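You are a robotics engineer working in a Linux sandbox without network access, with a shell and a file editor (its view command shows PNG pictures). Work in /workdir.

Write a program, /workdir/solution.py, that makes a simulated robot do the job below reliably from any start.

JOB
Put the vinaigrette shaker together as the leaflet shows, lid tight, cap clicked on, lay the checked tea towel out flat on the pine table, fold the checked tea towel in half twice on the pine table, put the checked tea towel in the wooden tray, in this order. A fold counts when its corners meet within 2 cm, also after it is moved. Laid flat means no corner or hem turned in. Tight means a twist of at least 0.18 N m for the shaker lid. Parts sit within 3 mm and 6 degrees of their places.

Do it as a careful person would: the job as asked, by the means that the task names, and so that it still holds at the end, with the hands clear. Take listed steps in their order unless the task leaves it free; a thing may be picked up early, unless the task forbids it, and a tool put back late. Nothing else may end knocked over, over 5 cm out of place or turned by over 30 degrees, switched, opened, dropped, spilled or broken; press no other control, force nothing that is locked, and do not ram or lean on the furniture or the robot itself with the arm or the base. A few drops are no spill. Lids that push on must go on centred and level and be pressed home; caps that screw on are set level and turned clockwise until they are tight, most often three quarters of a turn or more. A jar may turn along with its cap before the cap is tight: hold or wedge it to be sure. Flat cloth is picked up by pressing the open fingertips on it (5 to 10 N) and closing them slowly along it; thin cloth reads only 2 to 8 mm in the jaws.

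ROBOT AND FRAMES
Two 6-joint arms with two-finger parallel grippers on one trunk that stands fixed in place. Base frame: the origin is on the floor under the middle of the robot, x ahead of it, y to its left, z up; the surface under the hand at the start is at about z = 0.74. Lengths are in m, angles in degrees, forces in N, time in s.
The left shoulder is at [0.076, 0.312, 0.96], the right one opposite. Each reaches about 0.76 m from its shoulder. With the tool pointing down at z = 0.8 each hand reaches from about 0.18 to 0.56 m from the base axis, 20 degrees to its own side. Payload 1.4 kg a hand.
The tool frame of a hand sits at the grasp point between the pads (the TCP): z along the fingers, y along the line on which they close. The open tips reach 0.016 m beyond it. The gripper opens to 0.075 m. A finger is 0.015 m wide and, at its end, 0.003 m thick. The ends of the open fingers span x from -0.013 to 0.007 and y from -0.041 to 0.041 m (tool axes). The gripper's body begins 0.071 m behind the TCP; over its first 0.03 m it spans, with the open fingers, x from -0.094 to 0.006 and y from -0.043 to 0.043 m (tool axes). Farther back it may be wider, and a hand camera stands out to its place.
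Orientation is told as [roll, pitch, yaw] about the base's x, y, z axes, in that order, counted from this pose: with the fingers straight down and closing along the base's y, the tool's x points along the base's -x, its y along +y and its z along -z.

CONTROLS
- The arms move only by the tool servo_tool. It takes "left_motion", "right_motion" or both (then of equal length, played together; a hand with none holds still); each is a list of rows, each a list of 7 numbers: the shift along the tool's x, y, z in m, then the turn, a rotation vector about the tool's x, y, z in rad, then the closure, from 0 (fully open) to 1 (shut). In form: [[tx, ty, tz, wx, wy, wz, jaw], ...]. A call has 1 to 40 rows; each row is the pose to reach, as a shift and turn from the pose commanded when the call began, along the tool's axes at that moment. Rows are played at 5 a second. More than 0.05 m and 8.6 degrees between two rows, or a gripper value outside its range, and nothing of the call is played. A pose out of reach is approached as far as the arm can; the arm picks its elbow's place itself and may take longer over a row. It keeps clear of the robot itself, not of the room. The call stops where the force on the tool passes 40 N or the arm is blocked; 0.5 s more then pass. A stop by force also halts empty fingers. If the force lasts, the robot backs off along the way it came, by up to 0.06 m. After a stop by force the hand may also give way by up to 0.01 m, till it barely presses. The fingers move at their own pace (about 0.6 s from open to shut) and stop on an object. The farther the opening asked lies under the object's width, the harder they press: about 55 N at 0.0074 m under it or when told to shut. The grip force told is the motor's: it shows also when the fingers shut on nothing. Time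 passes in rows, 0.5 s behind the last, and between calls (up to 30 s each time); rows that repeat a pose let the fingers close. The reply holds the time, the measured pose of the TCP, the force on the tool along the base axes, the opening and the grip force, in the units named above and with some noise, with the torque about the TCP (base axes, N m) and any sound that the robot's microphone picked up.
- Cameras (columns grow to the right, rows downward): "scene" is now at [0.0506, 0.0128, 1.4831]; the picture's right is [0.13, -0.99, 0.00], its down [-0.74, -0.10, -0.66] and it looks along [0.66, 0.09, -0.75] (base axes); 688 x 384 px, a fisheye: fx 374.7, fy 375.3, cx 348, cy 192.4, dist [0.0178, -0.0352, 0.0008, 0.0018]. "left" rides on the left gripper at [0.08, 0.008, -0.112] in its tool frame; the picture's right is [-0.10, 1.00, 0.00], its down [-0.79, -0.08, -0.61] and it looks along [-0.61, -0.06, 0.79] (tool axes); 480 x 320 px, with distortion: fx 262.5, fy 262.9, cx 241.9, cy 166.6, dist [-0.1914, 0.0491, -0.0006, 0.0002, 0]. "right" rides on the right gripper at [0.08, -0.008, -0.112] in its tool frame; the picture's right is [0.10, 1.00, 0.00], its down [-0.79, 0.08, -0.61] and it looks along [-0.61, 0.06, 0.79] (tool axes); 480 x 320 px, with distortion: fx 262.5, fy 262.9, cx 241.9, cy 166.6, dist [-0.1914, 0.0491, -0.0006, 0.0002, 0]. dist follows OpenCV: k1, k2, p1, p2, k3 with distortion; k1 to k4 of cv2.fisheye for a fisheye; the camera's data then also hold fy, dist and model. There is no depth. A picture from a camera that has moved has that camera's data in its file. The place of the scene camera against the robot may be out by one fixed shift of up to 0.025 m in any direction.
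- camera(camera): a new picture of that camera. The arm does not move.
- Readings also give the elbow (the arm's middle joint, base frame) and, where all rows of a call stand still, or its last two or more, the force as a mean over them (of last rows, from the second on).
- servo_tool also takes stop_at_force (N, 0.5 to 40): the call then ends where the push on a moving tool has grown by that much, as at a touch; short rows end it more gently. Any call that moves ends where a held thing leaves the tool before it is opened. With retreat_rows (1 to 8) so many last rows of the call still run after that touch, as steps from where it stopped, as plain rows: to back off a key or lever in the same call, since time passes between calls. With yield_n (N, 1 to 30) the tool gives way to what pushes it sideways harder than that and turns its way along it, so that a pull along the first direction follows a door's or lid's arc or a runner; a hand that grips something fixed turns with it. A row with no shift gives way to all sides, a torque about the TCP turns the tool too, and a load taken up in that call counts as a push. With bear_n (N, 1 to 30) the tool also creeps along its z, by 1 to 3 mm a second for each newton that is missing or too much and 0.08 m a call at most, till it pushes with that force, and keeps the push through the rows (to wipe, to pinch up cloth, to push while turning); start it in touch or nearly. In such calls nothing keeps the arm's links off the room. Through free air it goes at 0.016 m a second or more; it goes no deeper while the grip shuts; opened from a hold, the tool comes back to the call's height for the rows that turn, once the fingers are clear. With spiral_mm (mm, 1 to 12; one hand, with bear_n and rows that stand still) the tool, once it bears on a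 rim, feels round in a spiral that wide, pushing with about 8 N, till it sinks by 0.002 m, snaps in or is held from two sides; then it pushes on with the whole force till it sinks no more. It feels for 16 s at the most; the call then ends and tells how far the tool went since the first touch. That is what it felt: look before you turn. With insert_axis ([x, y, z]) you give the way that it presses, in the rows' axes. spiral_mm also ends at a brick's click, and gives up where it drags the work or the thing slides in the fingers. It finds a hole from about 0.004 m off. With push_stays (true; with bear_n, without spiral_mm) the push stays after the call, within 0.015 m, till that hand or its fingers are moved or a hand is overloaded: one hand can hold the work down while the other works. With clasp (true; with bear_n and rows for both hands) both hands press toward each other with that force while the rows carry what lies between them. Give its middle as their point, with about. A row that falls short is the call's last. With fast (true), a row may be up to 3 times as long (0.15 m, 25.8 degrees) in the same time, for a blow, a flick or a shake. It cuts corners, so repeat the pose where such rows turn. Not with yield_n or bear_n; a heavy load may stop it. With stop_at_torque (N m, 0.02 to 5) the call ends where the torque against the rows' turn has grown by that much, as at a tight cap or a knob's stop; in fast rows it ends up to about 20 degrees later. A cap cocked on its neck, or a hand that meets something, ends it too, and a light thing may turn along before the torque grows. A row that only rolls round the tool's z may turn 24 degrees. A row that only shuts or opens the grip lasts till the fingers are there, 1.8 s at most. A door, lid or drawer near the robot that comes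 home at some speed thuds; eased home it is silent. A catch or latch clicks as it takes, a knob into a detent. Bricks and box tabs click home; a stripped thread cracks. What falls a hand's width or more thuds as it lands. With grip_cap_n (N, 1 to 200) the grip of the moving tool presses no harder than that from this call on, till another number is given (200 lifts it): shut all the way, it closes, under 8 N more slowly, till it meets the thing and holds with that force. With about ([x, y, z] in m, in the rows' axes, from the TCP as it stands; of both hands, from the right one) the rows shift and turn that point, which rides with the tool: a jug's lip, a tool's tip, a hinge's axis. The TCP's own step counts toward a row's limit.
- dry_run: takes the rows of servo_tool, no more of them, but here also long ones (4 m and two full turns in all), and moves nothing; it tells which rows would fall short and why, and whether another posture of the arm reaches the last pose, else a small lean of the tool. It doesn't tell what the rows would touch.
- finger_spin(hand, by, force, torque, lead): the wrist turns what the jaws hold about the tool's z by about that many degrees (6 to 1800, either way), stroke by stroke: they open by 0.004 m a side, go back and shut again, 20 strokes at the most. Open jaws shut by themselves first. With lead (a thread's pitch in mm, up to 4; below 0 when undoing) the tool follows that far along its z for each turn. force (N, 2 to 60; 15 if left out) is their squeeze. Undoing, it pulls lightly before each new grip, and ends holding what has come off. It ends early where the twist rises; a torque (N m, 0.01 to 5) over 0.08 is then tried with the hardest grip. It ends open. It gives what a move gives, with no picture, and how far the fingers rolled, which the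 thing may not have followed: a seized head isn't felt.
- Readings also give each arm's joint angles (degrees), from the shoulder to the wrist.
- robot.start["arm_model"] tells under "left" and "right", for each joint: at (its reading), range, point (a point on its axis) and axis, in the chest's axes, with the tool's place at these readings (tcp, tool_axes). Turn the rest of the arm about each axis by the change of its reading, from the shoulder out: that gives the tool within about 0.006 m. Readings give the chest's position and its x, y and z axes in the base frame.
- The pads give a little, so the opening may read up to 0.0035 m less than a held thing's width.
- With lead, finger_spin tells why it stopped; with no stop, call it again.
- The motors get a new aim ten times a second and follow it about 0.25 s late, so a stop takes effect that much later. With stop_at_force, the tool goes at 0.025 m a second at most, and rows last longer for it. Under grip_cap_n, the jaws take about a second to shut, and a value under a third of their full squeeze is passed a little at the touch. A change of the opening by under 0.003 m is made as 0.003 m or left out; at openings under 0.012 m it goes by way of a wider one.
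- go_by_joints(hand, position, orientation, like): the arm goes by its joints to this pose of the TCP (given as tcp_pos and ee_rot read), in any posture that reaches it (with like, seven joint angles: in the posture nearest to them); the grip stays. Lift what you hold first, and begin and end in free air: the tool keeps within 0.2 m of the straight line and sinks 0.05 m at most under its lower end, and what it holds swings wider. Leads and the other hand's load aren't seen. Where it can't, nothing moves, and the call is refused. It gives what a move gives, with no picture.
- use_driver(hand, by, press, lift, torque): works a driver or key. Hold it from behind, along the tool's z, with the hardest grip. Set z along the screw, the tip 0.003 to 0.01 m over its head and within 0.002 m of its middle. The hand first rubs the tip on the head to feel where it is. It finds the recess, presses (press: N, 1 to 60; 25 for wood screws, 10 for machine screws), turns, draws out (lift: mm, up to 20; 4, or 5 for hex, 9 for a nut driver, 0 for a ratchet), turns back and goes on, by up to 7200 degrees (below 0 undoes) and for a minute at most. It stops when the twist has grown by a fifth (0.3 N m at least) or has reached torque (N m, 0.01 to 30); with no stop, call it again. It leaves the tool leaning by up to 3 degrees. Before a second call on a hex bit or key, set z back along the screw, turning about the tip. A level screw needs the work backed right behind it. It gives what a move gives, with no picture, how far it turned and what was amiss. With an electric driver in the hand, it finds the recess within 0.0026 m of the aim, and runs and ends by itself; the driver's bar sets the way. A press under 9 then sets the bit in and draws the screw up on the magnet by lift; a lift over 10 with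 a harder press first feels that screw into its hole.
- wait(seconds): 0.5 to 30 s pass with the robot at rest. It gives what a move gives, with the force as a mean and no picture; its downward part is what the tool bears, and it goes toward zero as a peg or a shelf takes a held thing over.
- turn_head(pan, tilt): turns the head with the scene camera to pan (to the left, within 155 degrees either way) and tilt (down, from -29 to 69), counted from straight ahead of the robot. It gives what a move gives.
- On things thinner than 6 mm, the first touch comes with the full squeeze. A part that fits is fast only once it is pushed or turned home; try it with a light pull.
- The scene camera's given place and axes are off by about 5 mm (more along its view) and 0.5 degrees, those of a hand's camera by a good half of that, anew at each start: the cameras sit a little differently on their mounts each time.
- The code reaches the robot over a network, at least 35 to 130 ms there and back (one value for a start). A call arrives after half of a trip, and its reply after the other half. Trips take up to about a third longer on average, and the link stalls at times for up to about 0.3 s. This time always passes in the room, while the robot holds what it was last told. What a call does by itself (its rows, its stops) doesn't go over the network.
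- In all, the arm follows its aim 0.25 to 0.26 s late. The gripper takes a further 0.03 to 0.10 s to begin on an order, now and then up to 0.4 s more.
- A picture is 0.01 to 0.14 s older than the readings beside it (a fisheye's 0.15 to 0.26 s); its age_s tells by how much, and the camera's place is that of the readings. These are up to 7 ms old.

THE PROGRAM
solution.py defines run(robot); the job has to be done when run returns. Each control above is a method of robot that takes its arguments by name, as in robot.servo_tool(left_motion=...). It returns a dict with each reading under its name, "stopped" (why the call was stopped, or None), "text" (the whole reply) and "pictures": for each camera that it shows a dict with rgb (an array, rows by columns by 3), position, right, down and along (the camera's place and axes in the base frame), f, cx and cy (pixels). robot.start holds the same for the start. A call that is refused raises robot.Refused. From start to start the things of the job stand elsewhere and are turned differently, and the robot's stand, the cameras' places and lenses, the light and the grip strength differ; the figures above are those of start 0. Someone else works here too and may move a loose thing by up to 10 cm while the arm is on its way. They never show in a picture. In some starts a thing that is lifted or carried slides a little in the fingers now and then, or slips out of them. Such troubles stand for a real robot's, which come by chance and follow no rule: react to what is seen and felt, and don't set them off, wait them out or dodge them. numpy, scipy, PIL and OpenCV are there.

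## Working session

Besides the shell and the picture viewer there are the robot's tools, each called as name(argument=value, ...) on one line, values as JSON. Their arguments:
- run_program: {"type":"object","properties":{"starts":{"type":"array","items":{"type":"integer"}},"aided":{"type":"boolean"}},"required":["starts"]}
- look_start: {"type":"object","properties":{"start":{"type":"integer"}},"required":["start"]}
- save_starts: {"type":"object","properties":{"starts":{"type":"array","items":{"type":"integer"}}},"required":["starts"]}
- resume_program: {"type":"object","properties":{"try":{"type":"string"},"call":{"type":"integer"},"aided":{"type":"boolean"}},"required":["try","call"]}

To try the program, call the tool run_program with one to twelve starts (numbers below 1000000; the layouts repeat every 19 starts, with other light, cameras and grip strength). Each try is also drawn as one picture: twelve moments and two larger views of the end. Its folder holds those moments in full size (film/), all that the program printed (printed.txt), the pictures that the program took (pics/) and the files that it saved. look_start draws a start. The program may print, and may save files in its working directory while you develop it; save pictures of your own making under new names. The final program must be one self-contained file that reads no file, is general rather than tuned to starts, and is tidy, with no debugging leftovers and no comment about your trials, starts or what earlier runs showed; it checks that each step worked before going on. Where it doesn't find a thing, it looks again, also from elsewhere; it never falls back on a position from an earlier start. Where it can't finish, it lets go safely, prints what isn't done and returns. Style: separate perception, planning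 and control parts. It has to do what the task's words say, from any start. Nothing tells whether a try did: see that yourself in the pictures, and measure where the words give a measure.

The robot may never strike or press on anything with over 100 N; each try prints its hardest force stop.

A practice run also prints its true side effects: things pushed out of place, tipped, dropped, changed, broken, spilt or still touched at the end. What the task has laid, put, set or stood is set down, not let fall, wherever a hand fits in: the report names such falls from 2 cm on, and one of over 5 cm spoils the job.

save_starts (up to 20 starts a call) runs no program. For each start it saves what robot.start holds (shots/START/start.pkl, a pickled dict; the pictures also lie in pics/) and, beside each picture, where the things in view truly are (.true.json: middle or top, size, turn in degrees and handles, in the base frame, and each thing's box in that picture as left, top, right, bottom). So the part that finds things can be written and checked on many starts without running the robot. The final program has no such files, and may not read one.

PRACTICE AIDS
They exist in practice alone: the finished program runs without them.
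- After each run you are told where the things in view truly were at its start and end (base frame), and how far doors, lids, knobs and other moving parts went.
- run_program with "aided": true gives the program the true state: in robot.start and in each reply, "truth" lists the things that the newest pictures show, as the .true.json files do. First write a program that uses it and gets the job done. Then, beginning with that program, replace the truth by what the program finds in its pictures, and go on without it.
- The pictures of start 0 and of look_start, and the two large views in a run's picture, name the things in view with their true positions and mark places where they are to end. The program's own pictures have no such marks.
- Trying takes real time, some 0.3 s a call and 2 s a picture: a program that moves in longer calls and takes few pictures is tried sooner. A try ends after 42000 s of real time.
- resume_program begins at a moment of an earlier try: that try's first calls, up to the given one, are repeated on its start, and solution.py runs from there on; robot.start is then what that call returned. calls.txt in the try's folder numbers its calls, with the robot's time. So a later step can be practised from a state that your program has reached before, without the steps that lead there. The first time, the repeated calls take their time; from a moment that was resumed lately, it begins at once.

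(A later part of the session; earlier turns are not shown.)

```bash
cd /workdir/dev; cat src/26_cloth.py src/32_cloth_planning.py
```

```text
CLOTH = Grid((0.15, 0.72), (-0.76, 0.5), 0.002)
CLOTH_LEVEL = TABLE + 0.002
CHECK = 0.04


@dataclass
class Corner:
    """A corner of the cloth's outline: its tip, its bisector and the angle between its sides.

    It is `sound` if it lies flat and the stripes run along its sides, so that it is one of the towel's own.
    """
    tip: np.ndarray
    inward: np.ndarray
    angle: float = 180
    sound: bool = False


def contour_of(mask, grid):
    """The outline of a mask, anticlockwise, with a point every millimetre."""
    contours, _ = cv2.findContours(mask.astype(np.uint8), cv2.RETR_EXTERNAL, cv2.CHAIN_APPROX_NONE)
    if not contours or cv2.contourArea(max(contours, key=len)) * grid.cell ** 2 < 4e-4:
        return np.zeros((0, 2))
    points = ndimage.gaussian_filter1d(grid.place(max(contours, key=len)[:, 0, ::-1]), 1.2, axis=0, mode="wrap")
    points = np.vstack([points, points[:1]])
    marks = np.r_[0, np.cumsum(norm(np.diff(points, axis=0)))]
    points = np.array([np.interp(np.arange(0, marks[-1], 0.001), marks, column) for column in points.T]).T
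    return points if cross2(points, np.roll(points, -1, 0)).sum() > 0 else points[::-1]


def line_through(points):
    """A point on the line that fits the points best, and its direction from first to last."""
    way = np.linalg.svd(points - points.mean(0), full_matrices=False)[2][0]
    return points.mean(0), way * np.sign(way @ (points[-1] - points[0]))


def corners_of(contour, reach=35, bluntest=130):
    """The jutting corners of a contour, judged by `reach` millimetres of each side."""
    if len(contour) < 3 * reach:
        return []
    back, ahead = (unit(np.roll(contour, shift, 0) - contour) for shift in (reach, -reach))
    angles = np.degrees(np.arctan2(cross2(ahead, back), (ahead * back).sum(1))) % 360
    corners = []
    for index in np.flatnonzero((angles == ndimage.minimum_filter1d(angles, reach + 1, mode="wrap")) & (angles < bluntest)):
        (a, u), (b, v) = (line_through(contour.take(index + way * np.arange(6, reach + 1), 0, mode="wrap"))
                          for way in (1, -1))
        tip = a + u * cross2(b - a, v) / max(cross2(u, v), 1e-6)
        if norm(tip - contour[index]) > 0.008:
            tip, u, v = contour[index], ahead[index], back[index]
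        corners.append(Corner(vec(tip, TABLE), vec(unit(u + v), 0), angle_between(u, v)))
    return corners


def checks_in(red, mask, grid):
    """The middles of the red squares in which the towel's stripes cross."""
    red = ndimage.gaussian_filter(red, 0.0028 / grid.cell)
    peaks = np.argwhere((red == ndimage.maximum_filter(red, round(0.016 / grid.cell) | 1)) & mask & (red > 0.2))
    peaks = peaks[((peaks > 0) & (peaks < np.array(red.shape) - 1)).all(1)]
    if not len(peaks):
        return np.zeros((0, 2))
    peaks = peaks[red[tuple(peaks.T)] > 0.62 * np.percentile(red[tuple(peaks.T)], 80)]
    middle = red[tuple(peaks.T)]
    sides = np.array([[red[tuple((peaks + way * step).T)] for step in np.eye(2, dtype=int)] for way in (-1, 1)])
    return grid.place(peaks + ((sides[1] - sides[0]) / np.maximum(4 * middle - 2 * sides.sum(0), 1e-6)).T)


class Weave:
    """A run of checks that belong to one unbroken piece of the cloth, grown from one of them.

    `weft` holds their places on the cloth itself and `points` those on the table.
    """

    def __init__(self, checks, seed, yaw, slack=0.007):
        self.weft, self.points = np.zeros((0, 2)), np.zeros((0, 2))
        if not len(checks):
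            return
        tree, self.axes = cKDTree(checks), np.array([heading(yaw)[:2], heading(yaw + 90)[:2]])
        taken = {(0, 0): tree.query(seed[:2])[1]}
        while len(taken) > len(self.points):
            self.weft, self.points = CHECK * np.array(list(taken)), checks[list(taken.values())]
            for cell in sorted({(i + a, j + b) for i, j in taken for a, b in ((1, 0), (-1, 0), (0, 1), (0, -1))} - set(taken)):
                miss, index = tree.query(self.place(CHECK * vec(cell)))
                if miss < slack and index not in taken.values():
                    taken[cell] = index

    def _near(self, spot):
        """The affine map from the cloth to the table that holds about a spot on the cloth."""
        offsets = self.weft - spot
        weights = 1 / (1 + (norm(offsets) / 0.05) ** 4)
        design = np.c_[offsets, np.ones(len(offsets))]
        stiff = np.diag([1, 1, 0]) * 2e-4 * weights.max()
        return np.linalg.solve(design.T * weights @ design + stiff,
                               design.T * weights @ self.points + stiff[:, :2] @ self.axes)

    def place(self, spot):
        """Where a spot of the cloth lies on the table."""
        return self._near(spot)[2]

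    def spot(self, place):
        """Which spot of the cloth lies at a place on the table."""
        spot = self.weft[np.argmin(norm(self.points - place[:2]))]
        for _ in range(2):
            local = self._near(spot)
            spot = spot + np.linalg.solve(local[:2].T, place[:2] - local[2])
        return spot


class Cloth:
    """The towel as one view shows it, taken to lie on the table."""

    def __init__(self, view, layout, grid=CLOTH):
        colours = Colours(view)
        self.grid, self.mask = grid, layout.towel(view, grid)
        self.contour = contour_of(self.mask, grid)
        self.area = self.mask.sum() * grid.cell ** 2
        self.checks = checks_in(view.from_above(colours.red, grid, CLOTH_LEVEL), self.mask, grid)
        shown = view.from_above((~colours.dark).astype(np.float32), grid) > 0.9
        shown[[0, -1]] = shown[:, [0, -1]] = False
        self.shown = grown(shown, -round(0.006 / grid.cell))
        self.corners = [replace(corner, sound=self._sound(corner)) for corner in corners_of(self.contour) if self.shows(corner.tip[None])[0]]

    def _sound(self, corner):
        near, yaw = self.checks[norm(self.checks - (corner.tip + corner.inward * 0.045)[:2]) < 0.065], bearing(corner.inward) + 45
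        return (abs(corner.angle - 92) < 25 and len(Weave(near, corner.tip + corner.inward * 0.035, yaw).points) > 3
                and abs(weave_yaw(near, yaw) - yaw) < 14)

    def shows(self, points):
        """Which of the points are in the picture and not behind a gripper."""
        return ndimage.map_coordinates(self.shown, self.grid.cells(points).T, order=0)

    def corner_near(self, guess, within):
        """The corner that is most like an expected one, or None."""
        return best((norm(corner.tip - guess.tip) + angle_between(corner.inward, guess.inward) / 3000, corner)
                    for corner in self.corners
                    if norm(corner.tip - guess.tip) < within and angle_between(corner.inward, guess.inward) < 60)

    def edge_offset(self, start, along, outward, span, within=0.02):
        """How far the outline lies outward of an expected edge, over a span of its length; or None."""
        offsets = self.contour - start[:2]
        course = unit(np.roll(self.contour, -5, 0) - np.roll(self.contour, 5, 0))
        on_edge = (abs(offsets @ along[:2] - np.mean(span)) < np.ptp(span) / 2) & (abs(offsets @ outward[:2]) < within)
        on_edge &= (cross2(outward, course) > 0.85) & self.shows(self.contour)
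        return np.median(offsets[on_edge] @ outward[:2]) if on_edge.sum() > 8 else None

    def tip_toward(self, way, near=None, within=1.0):
        """The part of the outline that juts out farthest this way, or None."""
        points = self.contour if near is None else self.contour[norm(self.contour - near[:2]) < within]
        if not len(points):
            return None
        tip = vec(points[np.argmax(points @ way[:2])], TABLE)
        cells = self.grid.points(TABLE)[self.mask]
        return Corner(tip, unit(cells[norm(cells - tip) < 0.035].mean(0) - tip))

    def corner_toward(self, way, near=None, within=1.0):
        """The corner that points this way; failing that the outline's blunt tip; or None."""
        tip = self.tip_toward(way, near, within)
        return tip and (self.corner_near(Corner(tip.tip, -way), 0.03) or tip)

    def top(self):
        """The largest run of checks, which is that of the layer on top."""
        weaves, seeds = [Weave(self.checks[:0], None, 0)], self.checks
        while len(seeds) > 3 and len(weaves) < 9:
            seed = seeds[np.argmin(norm(seeds - seeds.mean(0)))]
            weaves.append(Weave(self.checks, seed, weave_yaw(self.checks[norm(self.checks - seed) < 0.065], 0), 0.005))
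            seeds = seeds[cKDTree(weaves[-1].points).query(seeds)[0] > 0]
        return max(weaves, key=lambda weave: len(weave.points))


def weave_yaw(checks, about):
    """The bearing of the stripes that run nearest to the bearing `about`."""
    pairs = cKDTree(checks).query_pairs(1.15 * CHECK, output_type="ndarray")
    steps = (checks[pairs[:, 1]] - checks[pairs[:, 0]]) @ (1, 1j)
    return about + wrap(np.angle((steps ** 4).sum(), deg=True) / 4 - about, 90)


class Sheet:
    """Cloth that lies as a rectangle, open or folded, measured on the weave of its top layer."""

    def __init__(self, cloth, yaw):
        if len(cloth.checks) < 9:
            raise Trouble("the towel's checks do not show")
        self.cloth, self.yaw = cloth, weave_yaw(cloth.checks, yaw)
        self.weave = Weave(cloth.checks, cloth.checks.mean(0), self.yaw)
        rim = np.array([self.weave.spot(point) for point in cloth.contour[::3]])
        low, high = np.percentile(rim, (4, 96), axis=0)
        shares = (2 * rim - low - high) / (high - low)
        low, high = np.array([[np.median(rim[side * shares[:, axis] >= abs(shares).max(1), axis]) for axis in (0, 1)]
                              for side in (-1, 1)])
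        self.middle, self.size = (low + high) / 2, high - low
        self.rim = rim - self.middle

    def at(self, along, across):
        """Where the spot lies that is so far from the middle, along the stripes of `yaw` and to their left."""
        return vec(self.weave.place(self.middle + (along, across)), TABLE)

    def half(self, axis):
        """Half of the sheet's true length along one of its axes."""
        end = np.eye(2)[axis] * self.size / 2
        return norm(self.at(*end) - self.at(*-end)) / 2

    def raggedness(self):
        """How far the outline strays from the rectangle at most, or stays off one of its corners."""
        corners = np.array(list(itertools.product((-0.5, 0.5), repeat=2))) * self.size
        return max(abs((abs(self.rim) - self.size / 2).max(1)).max(), cKDTree(self.rim).query(corners)[0].max())

    def seen_again(self, spot, cloth):
        """Where a spot, counted from the middle, lies in a closer view of the cloth; None if that view differs."""
        if len(cloth.checks) < 4:
            return None
        misses, matches = cKDTree(cloth.checks).query(self.weave.points)
        anchor = np.argmin(norm(self.weave.points - self.at(*spot)[:2]) + 2 * misses)
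        weave = Weave(cloth.checks, cloth.checks[matches[anchor]], self.yaw)
        if len(weave.points) < 4 or misses[anchor] > 0.024:
            return None
        return vec(weave.place(self.middle + spot - self.weave.weft[anchor]), TABLE)


def patch(point, reach=0.1):
    return Grid((point[0] - reach, point[0] + reach), (point[1] - reach, point[1] + reach), 0.001)


TIPS = vec(-0.001, 0, 0.016)
USUAL_TOWEL, NEAREST_HEM = (0.34, 0.48), 0.232


def plan_spread(layout):
    """Where the towel is to lie, with a long hem toward the robot: off the tray, and off the board if it can be."""
    options, paper = [], cKDTree(WORKTOP.points(0)[layout.leaflet][:, :2])
    tray, board = (slab.outline(0.02)[0] for slab in (layout.tray, layout.board))
    for y, yaw in itertools.product(np.arange(-0.25, 0.1, 0.005), range(-6, 7, 2)):
        spread = Slab(vec(NEAREST_HEM + 0.005 + USUAL_TOWEL[0] / 2, y), yaw, USUAL_TOWEL)
        wants = (3 * (0.03 - spread.distance(tray).min()), 0.025 - spread.distance(board).min(),
                 0.06 - paper.query(spread.outline(0.03)[0])[0].min())
        options.append((np.square(np.maximum(wants, 0)).sum() + (yaw / 300) ** 2 + (y / 30) ** 2, spread))
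    return best(options)


def room_beyond(layout, spread):
    """How far from the middle of its place, away from the robot, the towel may hang without touching the leaflet."""
    paper = (WORKTOP.points(0)[layout.leaflet][:, :2] - spread.centre) @ spread.axes.T
    ahead = paper[abs(paper[:, 1]) < spread.size[1] / 2 + 0.02, 0]
    return min(ahead.min(initial=1.0) - 0.015, 0.615 - spread.centre[0])


def lane(layout):
    """Between which values of y the pine is bare, from the tray to the board."""
    return layout.tray.corners()[:, 1].max(), layout.board.corners()[:, 1].min()


def tips_at(point, axes):
    """The tool's pose in which the fingertips stand on a point."""
    return Pose(point - axes @ TIPS + UP * 0.007 * abs(axes[2, 0]), axes)


def yaw_of(pose):
    """The yaw that a tool would have if it were swung to point down."""
    return bearing(-(rotation_between(pose.R[:, 2], -UP) @ pose.R[:, 0]))


def lean_of(pose):
    return unit(at_height(pose.R[:, 2], 0)) * angle_between(pose.R[:, 2], -UP)


@dataclass
class Station:
    """Where a hand that carries cloth is to have its fingertips, and its yaw.

    `lean` is the level vector, in degrees, along which it would like to point its fingers.
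    """
    point: np.ndarray
    yaw: float
    lean: np.ndarray

    def toward(self, other, share):
        return Station(*(a + (b - a) * share for a, b in zip(vars(self).values(), vars(other).values())))

    @property
    def fingers(self):
        return rotation(np.cross(self.lean, UP)) @ -UP


UPRIGHT = np.zeros(3)


def station_of(arm):
    """The station of an arm's target. The yaw is counted on from the arm's outward bearing."""
    pose, out = arm.target, arm.outward(arm.target.p)
    return Station(pose.to_base(TIPS), out + wrap(yaw_of(pose) - out), lean_of(pose))


@dataclass
class Grip:
    """How a hand took the cloth: its station, the bearing from there into the cloth, and how high the table read."""
    taken: Station
    inward: float
    sag: float

    def station(self, point, inward, lean=UPRIGHT):
        """The station at a point in which the cloth leaves the fingers as it did, but at the bearing `inward`."""
        turn = wrap(inward - self.inward)
        return Station(point + UP * self.sag, self.taken.yaw + turn, rotation(UP * turn) @ self.taken.lean + lean)


def subdivided(ways):
    """The ways, {arm: [Station]}, from where the arms are and in short steps that they take together."""
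    ways = {arm: [station_of(arm)] + way for arm, way in ways.items()}
    counts = np.max([[math.ceil(max(norm(b.point - a.point) / 0.04, abs(b.yaw - a.yaw) / 15, 0.5))
                      for a, b in zip(way, way[1:])] for way in ways.values()], axis=0)
    return {arm: [a.toward(b, k / count) for a, b, count in zip(way, way[1:], counts) for k in range(1, count + 1)]
            for arm, way in ways.items()}


def strain(arms, postures, stations):
    """How much {arm: joint angles} miss {arm: Station} and crowd the robot itself, as residuals."""
    residuals, postures = [], {arm: postures.get(arm, arm.goal) for arm in arms}
    for arm, station in stations.items():
        pose = arm.chain.true_pose(postures[arm], arm.errors)
        body, wrist = pose.to_base(BODY_CORNERS), pose.to_base(Chain.WRIST) - arm.chain.base
        residuals += [(pose.to_base(TIPS) - station.point) / 0.0002, wrap(yaw_of(pose) - station.yaw) / 2,
                      (pose.R[:, 2] - station.fingers) / 0.4, max(0.06 - wrist @ heading(postures[arm][0]), 0) / 0.004,
                      np.maximum(10 - np.minimum(postures[arm] - Chain.LOW, Chain.HIGH - postures[arm]), 0) / 1.5,
                      np.maximum(0.012 - body_gaps(arm.chain.balls(postures[arm])), 0) / 0.002,
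                      np.maximum(0.012 - np.minimum(platform_gaps(body), body[:, 2] - TABLE - TRAY_HEIGHT), 0) / 0.002]
    return vec(*residuals, np.maximum(0.036 - arm_gaps(postures), 0) / 0.004)


def plan_carry(arms, ways):
    """The poses along {arm: [Station]}. The hands lean as far as reach and the room between them call for."""
    tracks, routes, count = subdivided(ways), {arm: [] for arm in ways}, len(ways)
    low, high = np.tile(Chain.LOW + 2, count), np.tile(Chain.HIGH - 2, count)
    joints = np.clip(vec(*(arm.goal for arm in tracks)), low + 0.1, high - 0.1)
    for stations in zip(*tracks.values()):
        stations, last = dict(zip(tracks, stations)), joints
        joints = least_squares(lambda q: vec(strain(arms, dict(zip(tracks, q.reshape(-1, 6))), stations), (q - last) / 40),
                               last, bounds=(low, high), x_scale=10, ftol=1e-3, max_nfev=25).x
        for (arm, station), q in zip(stations.items(), joints.reshape(-1, 6)):
            routes[arm].append(arm.chain.true_pose(q, arm.errors))
            if norm(routes[arm][-1].to_base(TIPS) - station.point) > 0.03:
                raise Trouble(f"the {arm.name} arm does not reach {np.round(station.point, 2)}")
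    return routes


def plan_pinch(arms, arm, point, yaws, room, gap):
    """A pose with both fingertips level on a point, at one of the yaws, a list of (cost, yaw); or None."""
    options, point = [], at_height(point, TABLE + BOARD_HEIGHT * (room.layout.board.distance(point) < gap / 3))
    for (cost, yaw), pitch in itertools.product(yaws, (0, 8, -8, 16, -16, 24, -24, 32, -32, 40, -40)):
        pose = tips_at(point, tool_axes(yaw, pitch))
        cost += abs(pitch) / 16 + awkwardness(arm, pose, room, gap)
        if cost < math.inf:
            spare = min(arm_gap(arms, {arm: each}) for each in (pose, pose.raised(0.04)))
            options.append((cost + 8 * max(1 - spare / 0.04, 0) if spare > 0.005 else math.inf, pose))
    return best(options)


def astride(corner, facing=None):
    """The yaws at which the fingers stand on either side of a corner; by choice with the camera
    over the cloth if `facing` is true, and on the other side if it is false."""
    inward = bearing(corner.inward)
    return [(abs(turn) / 12 + 6 * (facing is not None and facing != (side == 180)), inward + side + turn)
            for side in (0, 180) for turn in (0, 15, -15, 30, -30, 45, -45)]


def first_corners(cloth):
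    """Where to take a heap, in the order of how likely each place is one of the towel's own corners."""
    if not len(cloth.contour):
        return []
    corners = sorted(cloth.corners, key=lambda corner: (not corner.sound, corner.angle > 105, abs(corner.angle - 90) if corner.sound else -corner.tip[0]))
    tips = [replace(tip, inward=heading(way + 180)) for way in (0, -90, 90, 180) if (tip := cloth.tip_toward(heading(way)))]
    lies_ahead = np.ptp(cloth.contour[:, 0]) > np.ptp(cloth.contour[:, 1])
    return [corner for corner in corners if corner.sound] + tips[:int(lies_ahead)] + corners + tips


def end_of_long_hem(cloth, held, other):
    """A sound corner of the top layer that a long hem joins to the place `held`, clear of the place `other`; or None."""
    return best((reach if (reach := norm(cloth.top.points - corner.tip[:2]).min(initial=1)) < 0.06 else math.inf, corner)
                for corner in cloth.corners
                if corner.sound and 0.39 < norm(corner.tip - held) < 0.51 and norm(corner.tip - other) > 0.12)


def plan_landing(arms, arm, station, room):
    """The station, leant so that both fingertips stand level on the table."""
    pose = plan_pinch(arms, arm, station.point, [(abs(turn) / 8, station.yaw + turn) for turn in (0, 15, -15, 30, -30)], room, 0.05)
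    if pose is None:
        return station
    return Station(station.point, station.yaw + wrap(yaw_of(pose) - station.yaw), lean_of(pose))


def plan_setting_down(layout, stations):
    """The ways on which hands at {arm: Station} draw a towel to the middle of the bare pine."""
    middle, points = np.mean(lane(layout)), [station.point for station in stations.values()]
    half = min(norm(points[0] - points[-1]) / 2, 0.2)
    asides = (half, half) if len(points) > 1 else (-0.08, 0.1)
    return {arm: [replace(station, point=at_height(station.point, max(station.point[2], TABLE + 0.12)))]
            + [Station(vec(x, middle + arm.side * aside, TABLE + height), np.clip(station.yaw, -70, 70), UPRIGHT)
               for x, aside, height in zip((0.34, 0.46), asides, (0.3, 0.08))] for arm, station in stations.items()}


def plan_ridge(arm, point, inward, room, gap, pitch, leeway):
    """A pose that gathers the cloth along a hem, with the fingers pointing about `pitch` into the cloth; or None."""
    poses = [(lean * side, tips_at(point, tool_axes(inward + 90 - 90 * side, lean)))
             for side in (1, -1) for lean in range(-42, 43, 3)]
    return best((((lean - pitch) / leeway) ** 2 + 0.5 * awkwardness(arm, pose, room, gap), pose) for lean, pose in poses)


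def giving_way(arms, holder, other, poses):
    """The pose in which a hand keeps its fingertips where they are and leaves the other arm room for its poses."""
    stations, postures = {holder: station_of(holder)}, [other.joints_for(pose) for pose in poses]
    fit = least_squares(lambda q: vec(*(strain(arms, {holder: q, other: posture}, stations) for posture in postures)),
                        np.clip(holder.goal, Chain.LOW + 2.1, Chain.HIGH - 2.1), bounds=(Chain.LOW + 2, Chain.HIGH - 2),
                        x_scale=10, ftol=1e-3, max_nfev=40)
    return holder.chain.true_pose(fit.x, holder.errors)


def rolled(pose, angle):
    """The pose, tipped about its fingertips so that one finger comes down and the other goes up."""
    return pose.turned(rotation(unit(np.cross(pose.R[:, 1], UP)) * angle), pose.to_base(TIPS))


def draping(height, tension):
    """How far short of its end a hand is that holds cloth at this height, with the weight of `tension` pulling it back."""
    hanging = math.sqrt(height * height + 2 * height * tension)
    return hanging - tension * math.asinh(hanging / tension)


def laying(drop, doubt=0.02, floor=0.008):
    """The (distance from the end, height) stations of hands that lay out cloth which hangs `drop` below them.

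    They glide in at a shallow angle, so that the table draws the hem out instead of turning it under.
    """
    glide = [(-2 * doubt - 0.005, drop + doubt + 0.01), (-2 * doubt, drop + doubt), (2 * doubt, drop - doubt)]
    stations = [(ahead - drop - 0.025, height) for ahead, height in glide]
    for height in np.arange(drop - doubt - 0.025, floor + 0.017, -0.025):
        ahead = -0.025 * height / drop - draping(height, 0.28 * (drop - height))
        stations.append((max(ahead, stations[-1][0]), height))
    return stations + [(0, floor)]
```

```bash
cd /workdir/dev; cat y1.py; cat dbg.py; cat w2.py; for s in 115 116 120; do echo == $s; ./t.sh 105_start$s 200 | grep -n -A200 ' done' | head -70; done
```

```text
def toss(job,kind,turn):
    arm,rig=job.arm,job.rig; part=job.locate(kind); room=job.room(kind); out=arm.outward(part.middle)
    opts=[(awkwardness(arm,p,room,gap_for(kind)),p,l) for l in (-40,-30,-20,-10,0) for p in [Pose(part.at(0.013),tool_axes(out,l)).backed(0.009)]]
    c,p,l=next((o for o in opts if o[0]<99),opts[-1]); job.pick(kind,p if c<99 else plan_grasp(arm,part,room))
    site=plan_site(arm,room,part); out=arm.outward(site)
    Ps=[Pose(at_height(site,0.86)+heading(out)*d,tool_axes(out+side,lean,out+turn2)) for lean in (100,90,80,70,60) for d in (0,0.04,0.08) for turn2 in (0,30,-30,60,-60) for side in (turn2,turn2+90,turn2-90)]
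    P=next(P for P in Ps if min(arm.margin(P),arm.margin(P.raised(0.08)))>5 and awkwardness(arm,P,room,WIDEST)<99)
    trace(P.p,site,lean_of(P)); rig.travel(arm,P.raised(0.08)); rig.straight({arm:P})
    job.held=None
    try: rig.grip([arm],WIDEST)
    except Trouble: pass
    park(rig,arm); rig.look(); trace('tossed',truths(kind.name))
def shaker_first(robot,tossing=False):
    rig=Rig(robot); layout,views=calibrate(rig); job=ShakerJob(rig,layout,views)
    checkpoint('cal',rig,(layout,job.parts))
    for kind,turn in ((STRAINER,140),(LID,140),(CAP,140))*tossing:
        try: toss(job,kind,turn)
        except Trouble as t: trace('toss failed',t); job.free_hands()
    for k,(name,step) in enumerate(job.steps()):
        for tries in range(4):
            try: step(); break
            except Trouble as t:
                trace('TROUBLE',name,str(t)[:70],level=0); job.free_hands()
            except Exception: trace(traceback.format_exc()[-350:],level=0); job.free_hands()
        else: break
    park(rig); rig.look(); trace(truths()); PARTS[0]=job.parts; checkpoint('done',rig,(layout,job.parts))
    return rig,layout,job.parts
def stow(job,**o):
    S=Sheet(job.survey(),-35); job.turn_to_tray(S); S=Sheet(job.survey(),job.layout.tray.yaw-90); trace('turned',mm(S.size),*uv(S.yaw)); mark('turned',job)
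    job.draw_in(S,**o); job.survey(); trace('stowed',*uv(S.yaw),level=0); mark('stowed',job)
def folds(job,S,d1=0.0,d2=0.0):
    job.fold_across(S,d1); S=Sheet(job.survey(),0); trace('fold1',mm(S.size),*uv(S.yaw),level=0); mark('fold1',job)
    job.fold_again(S,d2); S=Sheet(job.survey(),-35); trace('fold2',mm(S.size),*uv(S.yaw),level=0); mark('fold2',job)
def towel(job,rounds=5):
    S=job.spread(rounds); mark('flat',job); folds(other(job,Folder),S); stow(other(job,Stower))
def body(robot):
    odd=int(robot.start['pictures']['scene']['rgb'][::7,::7].sum())%2
    rig,layout,parts=shaker_first(robot,not odd); towel(Spreader(rig,layout,parts.values()))

import pickle, time, zlib, base64, traceback
np.set_printoptions(precision=3, suppress=True, linewidth=200)
LOG = {'calls': [], 'views': [], 'lines': [], 'states': {}, 'data': []}
TRUTH = {}
CALL0 = [0]
def ncall(): return CALL0[0] + len(LOG['calls'])
def trace(*a, level=1):
    s = f'[{ncall()}] ' + ' '.join(f'{x:.4g}' if isinstance(x, (float, np.floating)) else str(x).replace('np.float64', '') for x in a)
    LOG['lines'].append(s)
    if level == 0: print(s)
    if level == 2 and a[0] != 'settle': LOG['lines'].pop()
def trace_view(v): v.call = ncall(); v.truth = dict(TRUTH); LOG['views'].append(v)
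def keep(name, *a): LOG['data'].append((ncall(), name, a))
KNOWN = {h + x for h in ('left', 'right') for x in ['_tcp_pos', '_ee_rot', '_force', '_torque', '_opening', '_grip_force', '_joint angles', '_elbow', '_mean force', " joints allow a turn about the tool's z of"]} | {'time', 'chest position', 'chest axes', 'head pan, tilt'}
class Spy:
    def __init__(s, robot):
        s.robot = robot; s.start = robot.start; s.Refused = robot.Refused; s.note(robot.start); s.t0 = time.time()
    def note(s, r):
        for t in r.get('truth') or []: TRUTH[t['name']] = t
    def __getattr__(s, name):
        def f(**a):
            r = getattr(s.robot, name)(**a); s.note(r)
            LOG['calls'].append((name, a, {k: v for k, v in r.items() if k != 'pictures'}))
            extra = [l for l in r['text'].split('\n') if l.split(':')[0] not in KNOWN and not l.startswith('stops so far')]
            if extra and name != 'camera': trace('   >', ' | '.join(extra)[:300])
            return r
        return f
def plain(o):
    if isinstance(o, Kind): return ("@kind", o.name)
    if isinstance(o, (Pose, View, Slab, Arm, Chain)) or hasattr(o, '__dataclass_fields__') or type(o).__name__ in ('Scene', 'World', 'Layout'):
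        return ('@', type(o).__name__, {k: plain(v) for k, v in o.__dict__.items()})
    if isinstance(o, dict): return {plain(k) if isinstance(k, Kind) else k: plain(v) for k, v in o.items()}
    if isinstance(o, list): return [plain(v) for v in o]
    if isinstance(o, tuple): return tuple(plain(v) for v in o)
    return o
def unplain(o):
    if isinstance(o, tuple) and len(o) == 2 and isinstance(o[0], str) and o[0] == "@kind": return KINDS[o[1]]
    if isinstance(o, tuple) and len(o) == 3 and isinstance(o[0], str) and o[0] == '@':
        x = object.__new__(globals()[o[1]]); x.__dict__.update({k: unplain(v) for k, v in o[2].items()}); return x
    if isinstance(o, dict): return {unplain(k): unplain(v) for k, v in o.items()}
    if isinstance(o, list): return [unplain(v) for v in o]
    if isinstance(o, tuple): return tuple(unplain(v) for v in o)
    return o
def checkpoint(name, rig, extra=None):
    LOG['states'][name] = (ncall(), pickle.dumps(plain((rig.arms, rig.scene_error, extra)))); trace('checkpoint', name)
def restore(robot, blob):
    n, s = pickle.loads(zlib.decompress(base64.b64decode(blob))); CALL0[0] = n
    rig = object.__new__(Rig); rig.robot = robot; rig.sounds = []
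    rig.arms, rig.scene_error, extra = unplain(pickle.loads(s)); rig.left, rig.right = rig.arms; RIG[0] = rig
    return rig, extra
def save_log(robot):
    open('trace.txt', 'w').write('\n'.join(LOG['lines']) + '\n')
    pickle.dump(plain(LOG), open('log.pkl', 'wb')); print('real', round(time.time() - robot.t0), 'calls', ncall())
def debug_run(robot, body):
    robot = Spy(robot)
    try: body(robot)
    except Exception: trace(traceback.format_exc()[-350:], level=0)
    finally: save_log(robot)
def load_log(name): return unplain(pickle.load(open(f'/workdir/runs/{name}/log.pkl', 'rb')))

TNAMES = {'shaker': 'shaker lid', 'bottle with the strainer': 'strainer insert', 'bottle': 'vinaigrette shaker', 'strainer': 'strainer insert', 'lid': 'shaker lid', 'cap': 'spout cap'}
def verdict(part):
    t = TRUTH.get(TNAMES[part.kind.name])
    return '' if not t else f"err {(((part.at(0.122) if part.kind is SHAKER else part.at(0.119) if part.kind is OPEN_SHAKER else part.middle) - t['centre']) * 1000).round(1)} t{part.tilt:.0f}/{t['tilt']}"
def truths(*names):
    return ' '.join(f"{n}{TRUTH[TNAMES[n]]['centre']}t{TRUTH[TNAMES[n]]['tilt']}y{TRUTH[TNAMES[n]]['yaw']:.0f}" for n in names or list(TNAMES)[2:] if TNAMES[n] in TRUTH)
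KINDS = {k.name: k for k in (BOTTLE, STRAINER, LID, CAP, SHAKER, OPEN_SHAKER)}
def towel_truth(corner=None):
    t = TRUTH.get('checked tea towel')
    if not t: return ''
    c = np.array(t['own_corners'])
    if corner is None: return f"open {t['lies_open']} top {t['top_z']} " + ' '.join(str(x) for x in c)
    k = norm((c - corner.tip)[:, :2]).argmin()
    return f'c{k} err {((corner.tip - c[k]) * 1000).round(0)}'
def towel_held(arm):
    RIG[0].look(arm); t = TRUTH.get('checked tea towel')
    if not t: return ''
    d = np.array(t['own_corners']) - arm.pose.to_base(TIPS); k = norm(d).argmin()
    return f'holds c{k} at {(d[k] * 1000).round(0)}'
RIG = [None]
def C(): return np.array(TRUTH['checked tea towel']['own_corners']) if 'checked tea towel' in TRUTH else np.zeros((4,3))
def mm(v): return (np.asarray(v)*1000).round(0).astype(int).tolist()
def near_truth(p,r=0.06): return {k:mm(d) for k,d in enumerate(C()-p) if norm(d)<r}
def gaps():
    c=C(); t=TRUTH.get('checked tea towel',{}); return 'c1-c0',mm(c[1]-c[0]),'c2-c3',mm(c[2]-c[3]),'c3-c0',mm(c[3]-c[0]),'max',round(1000*norm(c[:,None]-c).max()),round(1000*norm((c[:,None]-c)[...,:2]).max()),'open',t.get('lies_open'),'top',t.get('top_z')
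def spy(name,*arms):
    for a in arms or [None]: RIG[0].look(a)
    trace(name,mm(C()-(0,0,TABLE)),[(mm(a.pose.to_base(TIPS)-a.target.to_base(TIPS)),near_truth(a.pose.to_base(TIPS),0.08)) for a in arms if a])
def sides():
    c=C(); return 'sides',mm(norm(c-np.roll(c,-1,0))),'diag',mm(norm(c[:2]-c[2:])),'open',TRUTH.get('checked tea towel',{}).get('lies_open'),'top',TRUTH.get('checked tea towel',{}).get('top_z')
def uv(way):
    c=C(); k=np.argmax(c[:,2]); return 'uv',mm((c-c[k])@np.array([heading(way),heading(way+90)]).T),'z',mm(c[:,2]-TABLE),'max',mm(norm(c[:,None]-c).max())
PARTS=[{}]
def mark(name,job): checkpoint(name,job.rig,(job.layout,PARTS[0],{a.name:g for a,g in job.grips.items()}))
def resume(robot,cls):
    rig,(layout,parts,*extra)=restore(robot,BLOB); PARTS[0]=parts; job=cls(rig,layout,parts.values())
    if extra and isinstance(extra[0],dict): job.grips={getattr(rig,n):g for n,g in extra[0].items()}
    return job
def other(job,cls): return cls(job.rig,job.layout,PARTS[0].values())
"""w2.py PREFIX WORD [cols scale] : scene views taken just before trace lines with WORD"""
from env import *
from v9 import mark
import glob
ims=[]
for d in sorted(glob.glob(f'/workdir/runs/{sys.argv[1]}_*')):
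    r=d.split('/')[-1]
    try: L=load_log(r)
    except Exception as e: print(r,e); continue
    for l in L['lines']:
        if l.split(' ')[1:2] and l.split(' ')[1] in sys.argv[2].split(','):
            n=int(l[1:l.index(']')]); vs=[v for v in L['views'] if v.fisheye and v.call<=n]
            im=cv2.resize(mark(vs[-1])[90:370,130:570],(550,350),interpolation=cv2.INTER_CUBIC)
            cv2.putText(im,f"{r[9:]}:{n} {l.split(' ')[1]}",(4,20),0,0.7,(255,255,0),2); ims.append(im)
print(len(ims)); show(ims[:30],int(sys.argv[3]) if len(sys.argv)>3 else 5,float(sys.argv[4]) if len(sys.argv)>4 else 0.65)
== 115
59:[219] checkpoint done
60-[222] corner right 180 False (96, [-2, 7, 0], {3: [3, -2, 1]})
61-[225] pressed [([1, -1, 3], (6.0))]
62-[225] level []
63-[228] pinched [('right', 0.0019, 30, 8, 'holds c3 at [20.  5. 11.]')]
64-[228] carry 0.443 [(11, 11, 30, 0)]
65-[229] carry 0.303 [(89, 89, 30, 0)]
66-[230] carry 0.315 [(82, 8, -70, 0)]
67-[232] trailed (array([ 0.451, -0.073,  0.74 ]), 105, {})
68-[234] corner left 105 False (104, [-24, -6, 0], {1: [-36, -2, 1]})
69-[238] pressed [([-2, 2, 2], (9.1))]
70-[238] level []
71-[241] pinched [('left', 0.003, -116, 33, 'holds c1 at [-10.  13. -13.]')]
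72-[241] carry 0.229 [(34, 34, -116, 0), (8, 8, -70, 0)]
73-[242] carry 0.219 [(32, 29, -95, 0), (35, 35, -94, 0)]
74-[243] aim right [-4.9  1.5 -1.9  3.1  2.4 -4. ]
75-[243] carry 0.275 [(29, 29, -95, 0), (35, 35, -93, 0)]
76-[244] carry 0.287 [(29, 29, -95, 0), (34, 34, -93, 0)]
77-[245] carry 0.299 [(30, 30, -95, 0), (34, 34, -93, 0)]
78-[246] carry 0.311 [(30, 30, -95, 0), (33, 33, -93, 0)]
79-[247] carry 0.323 [(31, 31, -95, 0), (33, 33, -92, 0)]
80-[248] carry 0.335 [(31, 31, -95, 0), (34, 34, -92, 0)]
81-[249] carry 0.345 [(31, 31, -95, 0), (34, 34, -92, 0)]
82-[250] carry 0.356 [(31, 31, -95, 0), (35, 35, -92, 0)]
83-[251] carry 0.367 [(32, 32, -95, 0), (36, 36, -92, 0)]
84-[253] stretched 0.4026 0.5826 0.5654 3.503 open 0.13 top 1.108 [ 0.2   -0.078  0.872] [0.252 0.258 1.078] [0.251 0.069 0.827] [ 0.189 -0.322  1.097]
85-[253] carry 0.346 [(32, 7, -95, 0), (35, 3, -95, 0)]
86-[255] shown 1 [(124, False, 415, {2: [-9, 13, 1]}), (93, np.True_, 285, {0: [-2, -1, 2]}), (20, False, 482, {})]
87-[261] laid 0 open 0.51 top 0.781 [ 0.338 -0.113  0.742] [0.536 0.168 0.75 ] [0.33  0.05  0.741] [ 0.529 -0.279  0.741]
88-[261] checkpoint laid0
89-[263] corner right 91 True (90, [-4, -2, 0], {0: [2, 2, 2]})
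90-[266] pressed [([-3, 1, 7], (6.8))]
91-[268] level [[-22, -12, -3]]
92-[271] pinched [('right', 0.0022, -2, 1, 'holds c0 at [-15.   1.   3.]')]
93-[271] carry 0.413 [(4, 4, -2, 0)]
94-[272] carry 0.303 [(89, 89, 30, 0)]
95-[273] carry 0.315 [(82, 8, -70, 0)]
96-[274] aim right [-1.3 -1.1 -1.   2.  -3.7 -1.2]
97-[275] trailed (array([ 0.398, -0.107,  0.74 ]), 94, {2: [3, 3, 1]})
98-[277] corner left 94 False (91, [-2, -6, 0], {2: [4, 9, 1]})
99-[280] pressed [([1, -2, 2], (7.8))]
100-[280] level []
101-[283] pinched [('left', 0.0026, -68, 26, 'holds c2 at [-7. 26. 16.]')]
102-[283] carry 0.157 [(29, 29, -67, 0), (8, 8, -70, 0)]
103-[284] carry 0.155 [(28, 28, -95, 0), (34, 34, 84, 0)]
104-[285] carry 0.249 [(28, 28, -95, 0), (35, 35, 84, 0)]
105-[286] carry 0.267 [(29, 29, -95, 0), (36, 36, 84, 0)]
106-[287] carry 0.284 [(29, 29, -95, 0), (37, 37, 84, 0)]
107-[288] carry 0.301 [(29, 29, -95, 0), (39, 39, 84, 0)]
108-[289] carry 0.316 [(30, 30, -95, 0), (38, 38, 83, 0)]
109-[290] carry 0.33 [(30, 30, -95, 0), (37, 37, 83, 0)]
110-[291] carry 0.345 [(31, 31, -95, 0), (36, 36, 83, 0)]
111-[292] carry 0.36 [(31, 31, -95, 0), (36, 36, 82, 0)]
112-[293] carry 0.375 [(31, 31, -95, 0), (35, 35, 82, 0)]
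113-[294] carry 0.389 [(31, 31, -95, 0), (35, 35, 82, 0)]
114-[295] carry 0.404 [(32, 32, -95, 0), (34, 34, 81, 0)]
115-[296] carry 0.414 [(32, 32, -95, 0), (34, 34, 81, 0)]
116-[297] carry 0.42 [(32, 32, -95, 0), (34, 34, 81, 0)]
117-[298] carry 0.429 [(32, 32, -95, 0), (33, 33, 81, 0)]
118-[300] stretched 0.3632 0.6432 0.6241 3.447 open 0.13 top 1.11 [ 0.185 -0.363  1.095] [0.245 0.043 0.869] [0.255 0.291 1.11 ] [ 0.247 -0.06   0.995]
119-[300] carry 0.397 [(32, 7, -95, 0), (34, 3, 84, 0)]
120-[302] shown 1 []
121-[303] aim left [ 1.4 -2.6  4.  -1.9  2.9  1. ]
122-[307] aim left [-0.2 -1.6  1.6 -0.7 -3.1  0.6]
123-[308] corner left 107 True (103, [-1, -28, 0], {1: [-5, 4, 8]})
124-[314] pressed [([0, 1, 2], (8.1))]
125-[316] level [[16, 10, 6]]
126-[319] pinched [('left', 0.0015, -25, 8, 'holds c1 at [-24.   9.   6.]')]
127-[319] carry 0.173 [(12, 12, -25, 0), (5, 5, 84, 0)]
128-[320] carry 0.174 [(54, 54, -51, 0), (42, 42, 39, 0)]
== 116
60:[199] checkpoint done
61-[202] corner right 180 False (77, [12, 4, 0], {3: [-21, 46, 1]})
62-[208] pressed [([-2, 3, 0], (9.7))]
63-[208] level []
64-[211] pinched [('right', 0.0088, -16, 41, 'holds c3 at [-6. 30. -7.]')]
65-[211] carry 0.394 [(41, 41, -16, 0)]
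66-[212] carry 0.309 [(89, 89, 30, 0)]
67-[213] aim right [ 1.  -1.9  5.1 -3.3 -0.9 -0.7]
68-[213] carry 0.321 [(82, 6, -70, 0)]
69-[215] trailed (array([ 0.262, -0.141,  0.74 ]), 74, {})
70-[217] corner left 74 False (70, [-1, -12, 0], {})
71-[222] pressed [([1, 0, 2], (7.2))]
72-[222] level []
73-[225] pinched [('left', 0.0032, -73, 17, 'holds c2 at [ 63.  47. -18.]')]
74-[225] carry 0.115 [(20, 20, -73, 0), (6, 6, -70, 0)]
75-[226] carry 0.1 [(30, 30, -95, 0), (35, 35, -95, 0)]
76-[227] aim left [-3.3  0.9 -1.1  0.6  3.  -2.7]
77-[227] carry 0.285 [(30, 30, -95, 0), (35, 35, -95, 0)]
78-[228] carry 0.292 [(30, 30, -95, 0), (34, 34, -95, 0)]
79-[229] carry 0.3 [(31, 31, -95, 0), (34, 34, -95, 0)]
80-[230] carry 0.308 [(31, 31, -95, 0), (35, 35, -95, 0)]
81-[231] carry 0.317 [(31, 31, -95, 0), (34, 34, -95, 0)]
82-[232] carry 0.326 [(31, 31, -95, 0), (34, 34, -94, 0)]
83-[233] carry 0.334 [(32, 32, -95, 0), (33, 33, -93, 0)]
84-[234] carry 0.344 [(32, 32, -95, 0), (33, 33, -93, 0)]
85-[236] stretched 0.37 0.53 0.5058 3.851 open 0.16 top 0.824 [ 0.465 -0.124  0.741] [ 0.314 -0.036  0.741] [ 0.35  -0.122  0.741] [ 0.614 -0.011  0.741]
86-[236] carry 0.294 [(31, 6, -95, 0), (33, 3, -95, 0)]
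87-[237] aim right [-0.4 -1.7  4.2 -2.  -1.1 -1.3]
88-[238] shown 1 [(95, np.True_, 308, {1: [14, 10, 1]})]
89-[242] aim left [ 0.6 -1.5  5.2 -1.7  1.   0.7]
90-[244] laid 0 open 0.16 top 0.824 [ 0.465 -0.124  0.741] [ 0.314 -0.036  0.741] [ 0.35  -0.122  0.741] [ 0.614 -0.011  0.741]
91-[244] checkpoint laid0
92-[246] corner right 92 True (90, [4, -2, 0], {1: [11, 12, 1]})
93-[250] pressed [([-3, -3, 7], (7.6))]
94-[251] level [[-19, -5]]
95-[254] pinched [('right', 0.0024, 1, 0, 'holds c1 at [ -9.  12. -17.]')]
96-[254] carry 0.348 [(3, 3, 1, 0)]
97-[255] carry 0.309 [(89, 89, 30, 0)]
98-[256] carry 0.321 [(82, 6, -70, 0)]
99-[258] trailed (array([ 0.389, -0.094,  0.74 ]), 73, {2: [-39, -28, 1]})
100-[260] corner left 73 False (64, [11, 8, 0], {})
101-[261] aim left [-0.3  0.3 -4.9  1.4 -0.4  1. ]
102-[265] pressed [([-1, 3, -1], (7.6))]
103-[265] level []
104-[268] pinched [('left', 0.0018, -115, 24, 'holds c2 at [-43. -21. -15.]')]
105-[268] carry 0.21 [(25, 25, -115, 0), (6, 6, -70, 0)]
106-[269] carry 0.192 [(30, 30, -95, 0), (30, 30, 84, 0)]
107-[270] aim left [-3.8  2.4 -1.3  0.5  3.2 -3.4]
108-[270] carry 0.282 [(30, 30, -95, 0), (31, 31, 84, 0)]
109-[271] carry 0.299 [(30, 30, -95, 0), (32, 32, 84, 0)]
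110-[272] carry 0.316 [(31, 31, -95, 0), (33, 33, 84, 0)]
111-[273] carry 0.333 [(31, 31, -95, 0), (34, 34, 84, 0)]
112-[274] carry 0.35 [(31, 31, -95, 0), (36, 36, 84, 0)]
113-[275] carry 0.367 [(31, 31, -95, 0), (37, 37, 84, 0)]
114-[276] carry 0.384 [(31, 31, -95, 0), (38, 38, 84, 0)]
115-[277] carry 0.398 [(31, 31, -95, 0), (38, 38, 84, 0)]
116-[278] carry 0.412 [(31, 31, -95, 0), (37, 37, 83, 0)]
117-[279] carry 0.425 [(30, 30, -95, 0), (36, 36, 83, 0)]
118-[280] carry 0.438 [(30, 30, -95, 0), (35, 35, 82, 0)]
119-[281] carry 0.448 [(30, 30, -95, 0), (34, 34, 82, 0)]
120-[282] carry 0.456 [(29, 29, -95, 0), (34, 34, 82, 0)]
121-[284] stretched 0.4022 0.6622 0.6329 3.218 open 0.16 top 0.824 [ 0.465 -0.124  0.741] [ 0.314 -0.036  0.741] [ 0.35  -0.122  0.741] [ 0.614 -0.011  0.741]
122-[284] carry 0.41 [(30, 6, -95, 0), (35, 3, 84, 0)]
123-[285] aim right [-2.4 -2.4  4.8 -0.5 -1.4 -2.1]
124-[286] shown 1 [(103, np.True_, 304, {}), (81, np.True_, 430, {})]
125-[286] carry 0.403 [(8, 8, -95, 0), (6, 6, 84, 0)]
126-[287] aim left [ 0.1 -1.   3.5 -1.4  0.1  0.6]
127-[287] carry 0.387 [(35, 35, -95, 0), (26, 26, 84, 0)]
128-[288] carry 0.402 [(35, 35, -95, 0), (25, 25, 84, 0)]
129-[289] carry 0.417 [(35, 35, -95, 0), (25, 25, 84, 0)]
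== 120
58:[216] checkpoint done
59-[219] corner right 180 False (107, [-3, -6, 0], {3: [0, 48, 1]})
60-[222] pressed [([-2, -3, 1], (7.3))]
61-[222] level []
62-[225] pinched [('right', 0.0032, -33, 7, 'holds c3 at [ 7. 17. -2.]')]
63-[225] carry 0.446 [(10, 10, -33, 0)]
64-[226] carry 0.313 [(90, 90, 30, 0)]
65-[227] carry 0.324 [(84, 9, -70, 0)]
66-[228] aim right [-0.2  0.3 -1.   1.9 -3.  -0.5]
67-[229] trailed (array([ 0.379, -0.136,  0.74 ]), 86, {1: [2, 2, 2]})
68-[231] corner left 86 True (89, [-1, -3, 0], {1: [3, 5, 2]})
69-[237] pressed [([0, 2, 0], (9.0))]
70-[246] level [[-27, 25, 14, 13, -34, -14, -15, -16, 30]]
71-[249] pinched [('left', 0.0019, -115, 31, 'holds c1 at [ 6. 20. -8.]')]
72-[249] carry 0.17 [(33, 33, -116, 0), (9, 9, -70, 0)]
73-[250] carry 0.167 [(30, 25, -94, 0), (36, 36, -94, 0)]
74-[251] aim right [-4.6 -0.4  0.4  0.2  3.2 -3.6]
75-[251] carry 0.237 [(26, 26, -94, 0), (36, 36, -94, 0)]
76-[252] carry 0.249 [(26, 26, -94, 0), (35, 35, -94, 0)]
77-[253] carry 0.261 [(27, 27, -94, 0), (35, 35, -93, 0)]
78-[254] carry 0.272 [(27, 27, -94, 0), (36, 36, -93, 0)]
79-[255] carry 0.283 [(28, 28, -94, 0), (36, 36, -93, 0)]
80-[256] carry 0.294 [(28, 28, -94, 0), (37, 37, -93, 0)]
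81-[257] carry 0.305 [(29, 29, -94, 0), (37, 37, -93, 0)]
82-[258] carry 0.317 [(29, 29, -94, 0), (39, 39, -93, 0)]
83-[259] carry 0.329 [(30, 30, -94, 0), (40, 40, -94, 0)]
84-[260] carry 0.342 [(30, 30, -94, 0), (41, 41, -94, 0)]
85-[261] carry 0.355 [(31, 31, -94, 0), (43, 43, -94, 0)]
86-[263] stretched 0.3731 0.5931 0.5709 3.511 open 0.17 top 1.104 [ 0.232 -0.168  0.841] [0.247 0.247 1.084] [ 0.228 -0.005  0.854] [ 0.22  -0.335  1.082]
87-[263] carry 0.336 [(30, 8, -94, 0), (41, 5, -95, 0)]
88-[265] shown 1 [(112, np.True_, 366, {2: [-3, 7, 8]}), (94, np.True_, 249, {0: [-1, 3, 1]})]
89-[271] laid 0 open 0.44 top 0.791 [ 0.344 -0.199  0.741] [0.531 0.123 0.741] [ 0.359 -0.036  0.747] [ 0.548 -0.379  0.741]
90-[271] checkpoint laid0
91-[273] corner right 93 True (89, [-2, 0, 0], {0: [2, 2, 1]})
92-[278] pressed [([0, 2, 3], (8.6))]
93-[282] level [[-17, -13, -14, 12, 7]]
94-[285] pinched [('right', 0.0027, 7, 1, 'holds c0 at [-19.  -2.   4.]')]
95-[285] carry 0.447 [(4, 4, 7, 0)]
96-[286] carry 0.313 [(90, 90, 30, 0)]
97-[287] carry 0.324 [(84, 9, -70, 0)]
98-[288] aim right [-0.  -0.1 -1.   1.3 -3.  -0.2]
99-[289] trailed (array([ 0.507, -0.099,  0.74 ]), 100, {2: [-42, 7, 6]})
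100-[291] corner left 100 False (180, [-14, -16, 0], {2: [-28, 22, 6]})
101-[294] pressed [([-2, 2, 0], (6.5))]
102-[294] level []
103-[297] pinched [('left', 0.0038, -90, 40, 'holds c2 at [-0. 28. -6.]')]
104-[297] carry 0.228 [(42, 42, -90, 0), (9, 9, -70, 0)]
105-[298] carry 0.164 [(38, 26, -48, 0), (38, 38, 86, 0)]
106-[299] carry 0.263 [(27, 27, -48, 0), (39, 39, 86, 0)]
107-[300] carry 0.276 [(27, 27, -48, 0), (38, 38, 86, 0)]
108-[301] carry 0.29 [(27, 27, -48, 0), (38, 38, 85, 0)]
109-[302] carry 0.304 [(28, 28, -48, 0), (37, 37, 85, 0)]
110-[303] carry 0.318 [(28, 28, -48, 0), (37, 37, 85, 0)]
111-[304] carry 0.332 [(29, 29, -48, 0), (36, 36, 85, 0)]
112-[305] carry 0.347 [(29, 29, -48, 0), (36, 36, 84, 0)]
113-[306] carry 0.359 [(30, 30, -48, 0), (36, 36, 84, 0)]
114-[307] carry 0.371 [(30, 30, -48, 0), (36, 36, 84, 0)]
115-[309] stretched 0.3918 0.5718 0.5664 3.077 open 0.14 top 1.11 [ 0.203 -0.361  1.097] [0.227 0.068 0.876] [0.226 0.242 1.087] [ 0.237 -0.134  0.833]
116-[309] carry 0.342 [(30, 9, -48, 0), (36, 3, 86, 0)]
117-[310] aim left [-0.5  0.3 -5.7  2.9  1.1  0.2]
118-[311] shown 1 [(105, np.True_, 451, {1: [-6, 3, 10]}), (92, np.True_, 304, {3: [2, 2, 6]})]
119-[317] corner left 105 True (93, [1, -17, 0], {1: [-1, 5, 10]})
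120-[322] pressed [([-1, 3, 0], (7.8))]
121-[324] level [[-21, -12, -1]]
122-[327] pinched [('left', 0.0021, -24, 2, 'holds c1 at [-20.   6.   8.]')]
123-[327] carry 0.196 [(3, 3, -24, 0), (6, 6, 86, 0)]
124-[328] carry 0.203 [(52, 52, -49, 0), (43, 43, 41, 0)]
125-[329] aim right [ 0.5 -0.8  3.6 -1.   0.3  0.7]
126-[329] carry 0.233 [(52, 52, -49, 0), (42, 42, 41, 0)]
127-[330] carry 0.248 [(51, 51, -49, 0), (42, 42, 41, 0)]
```

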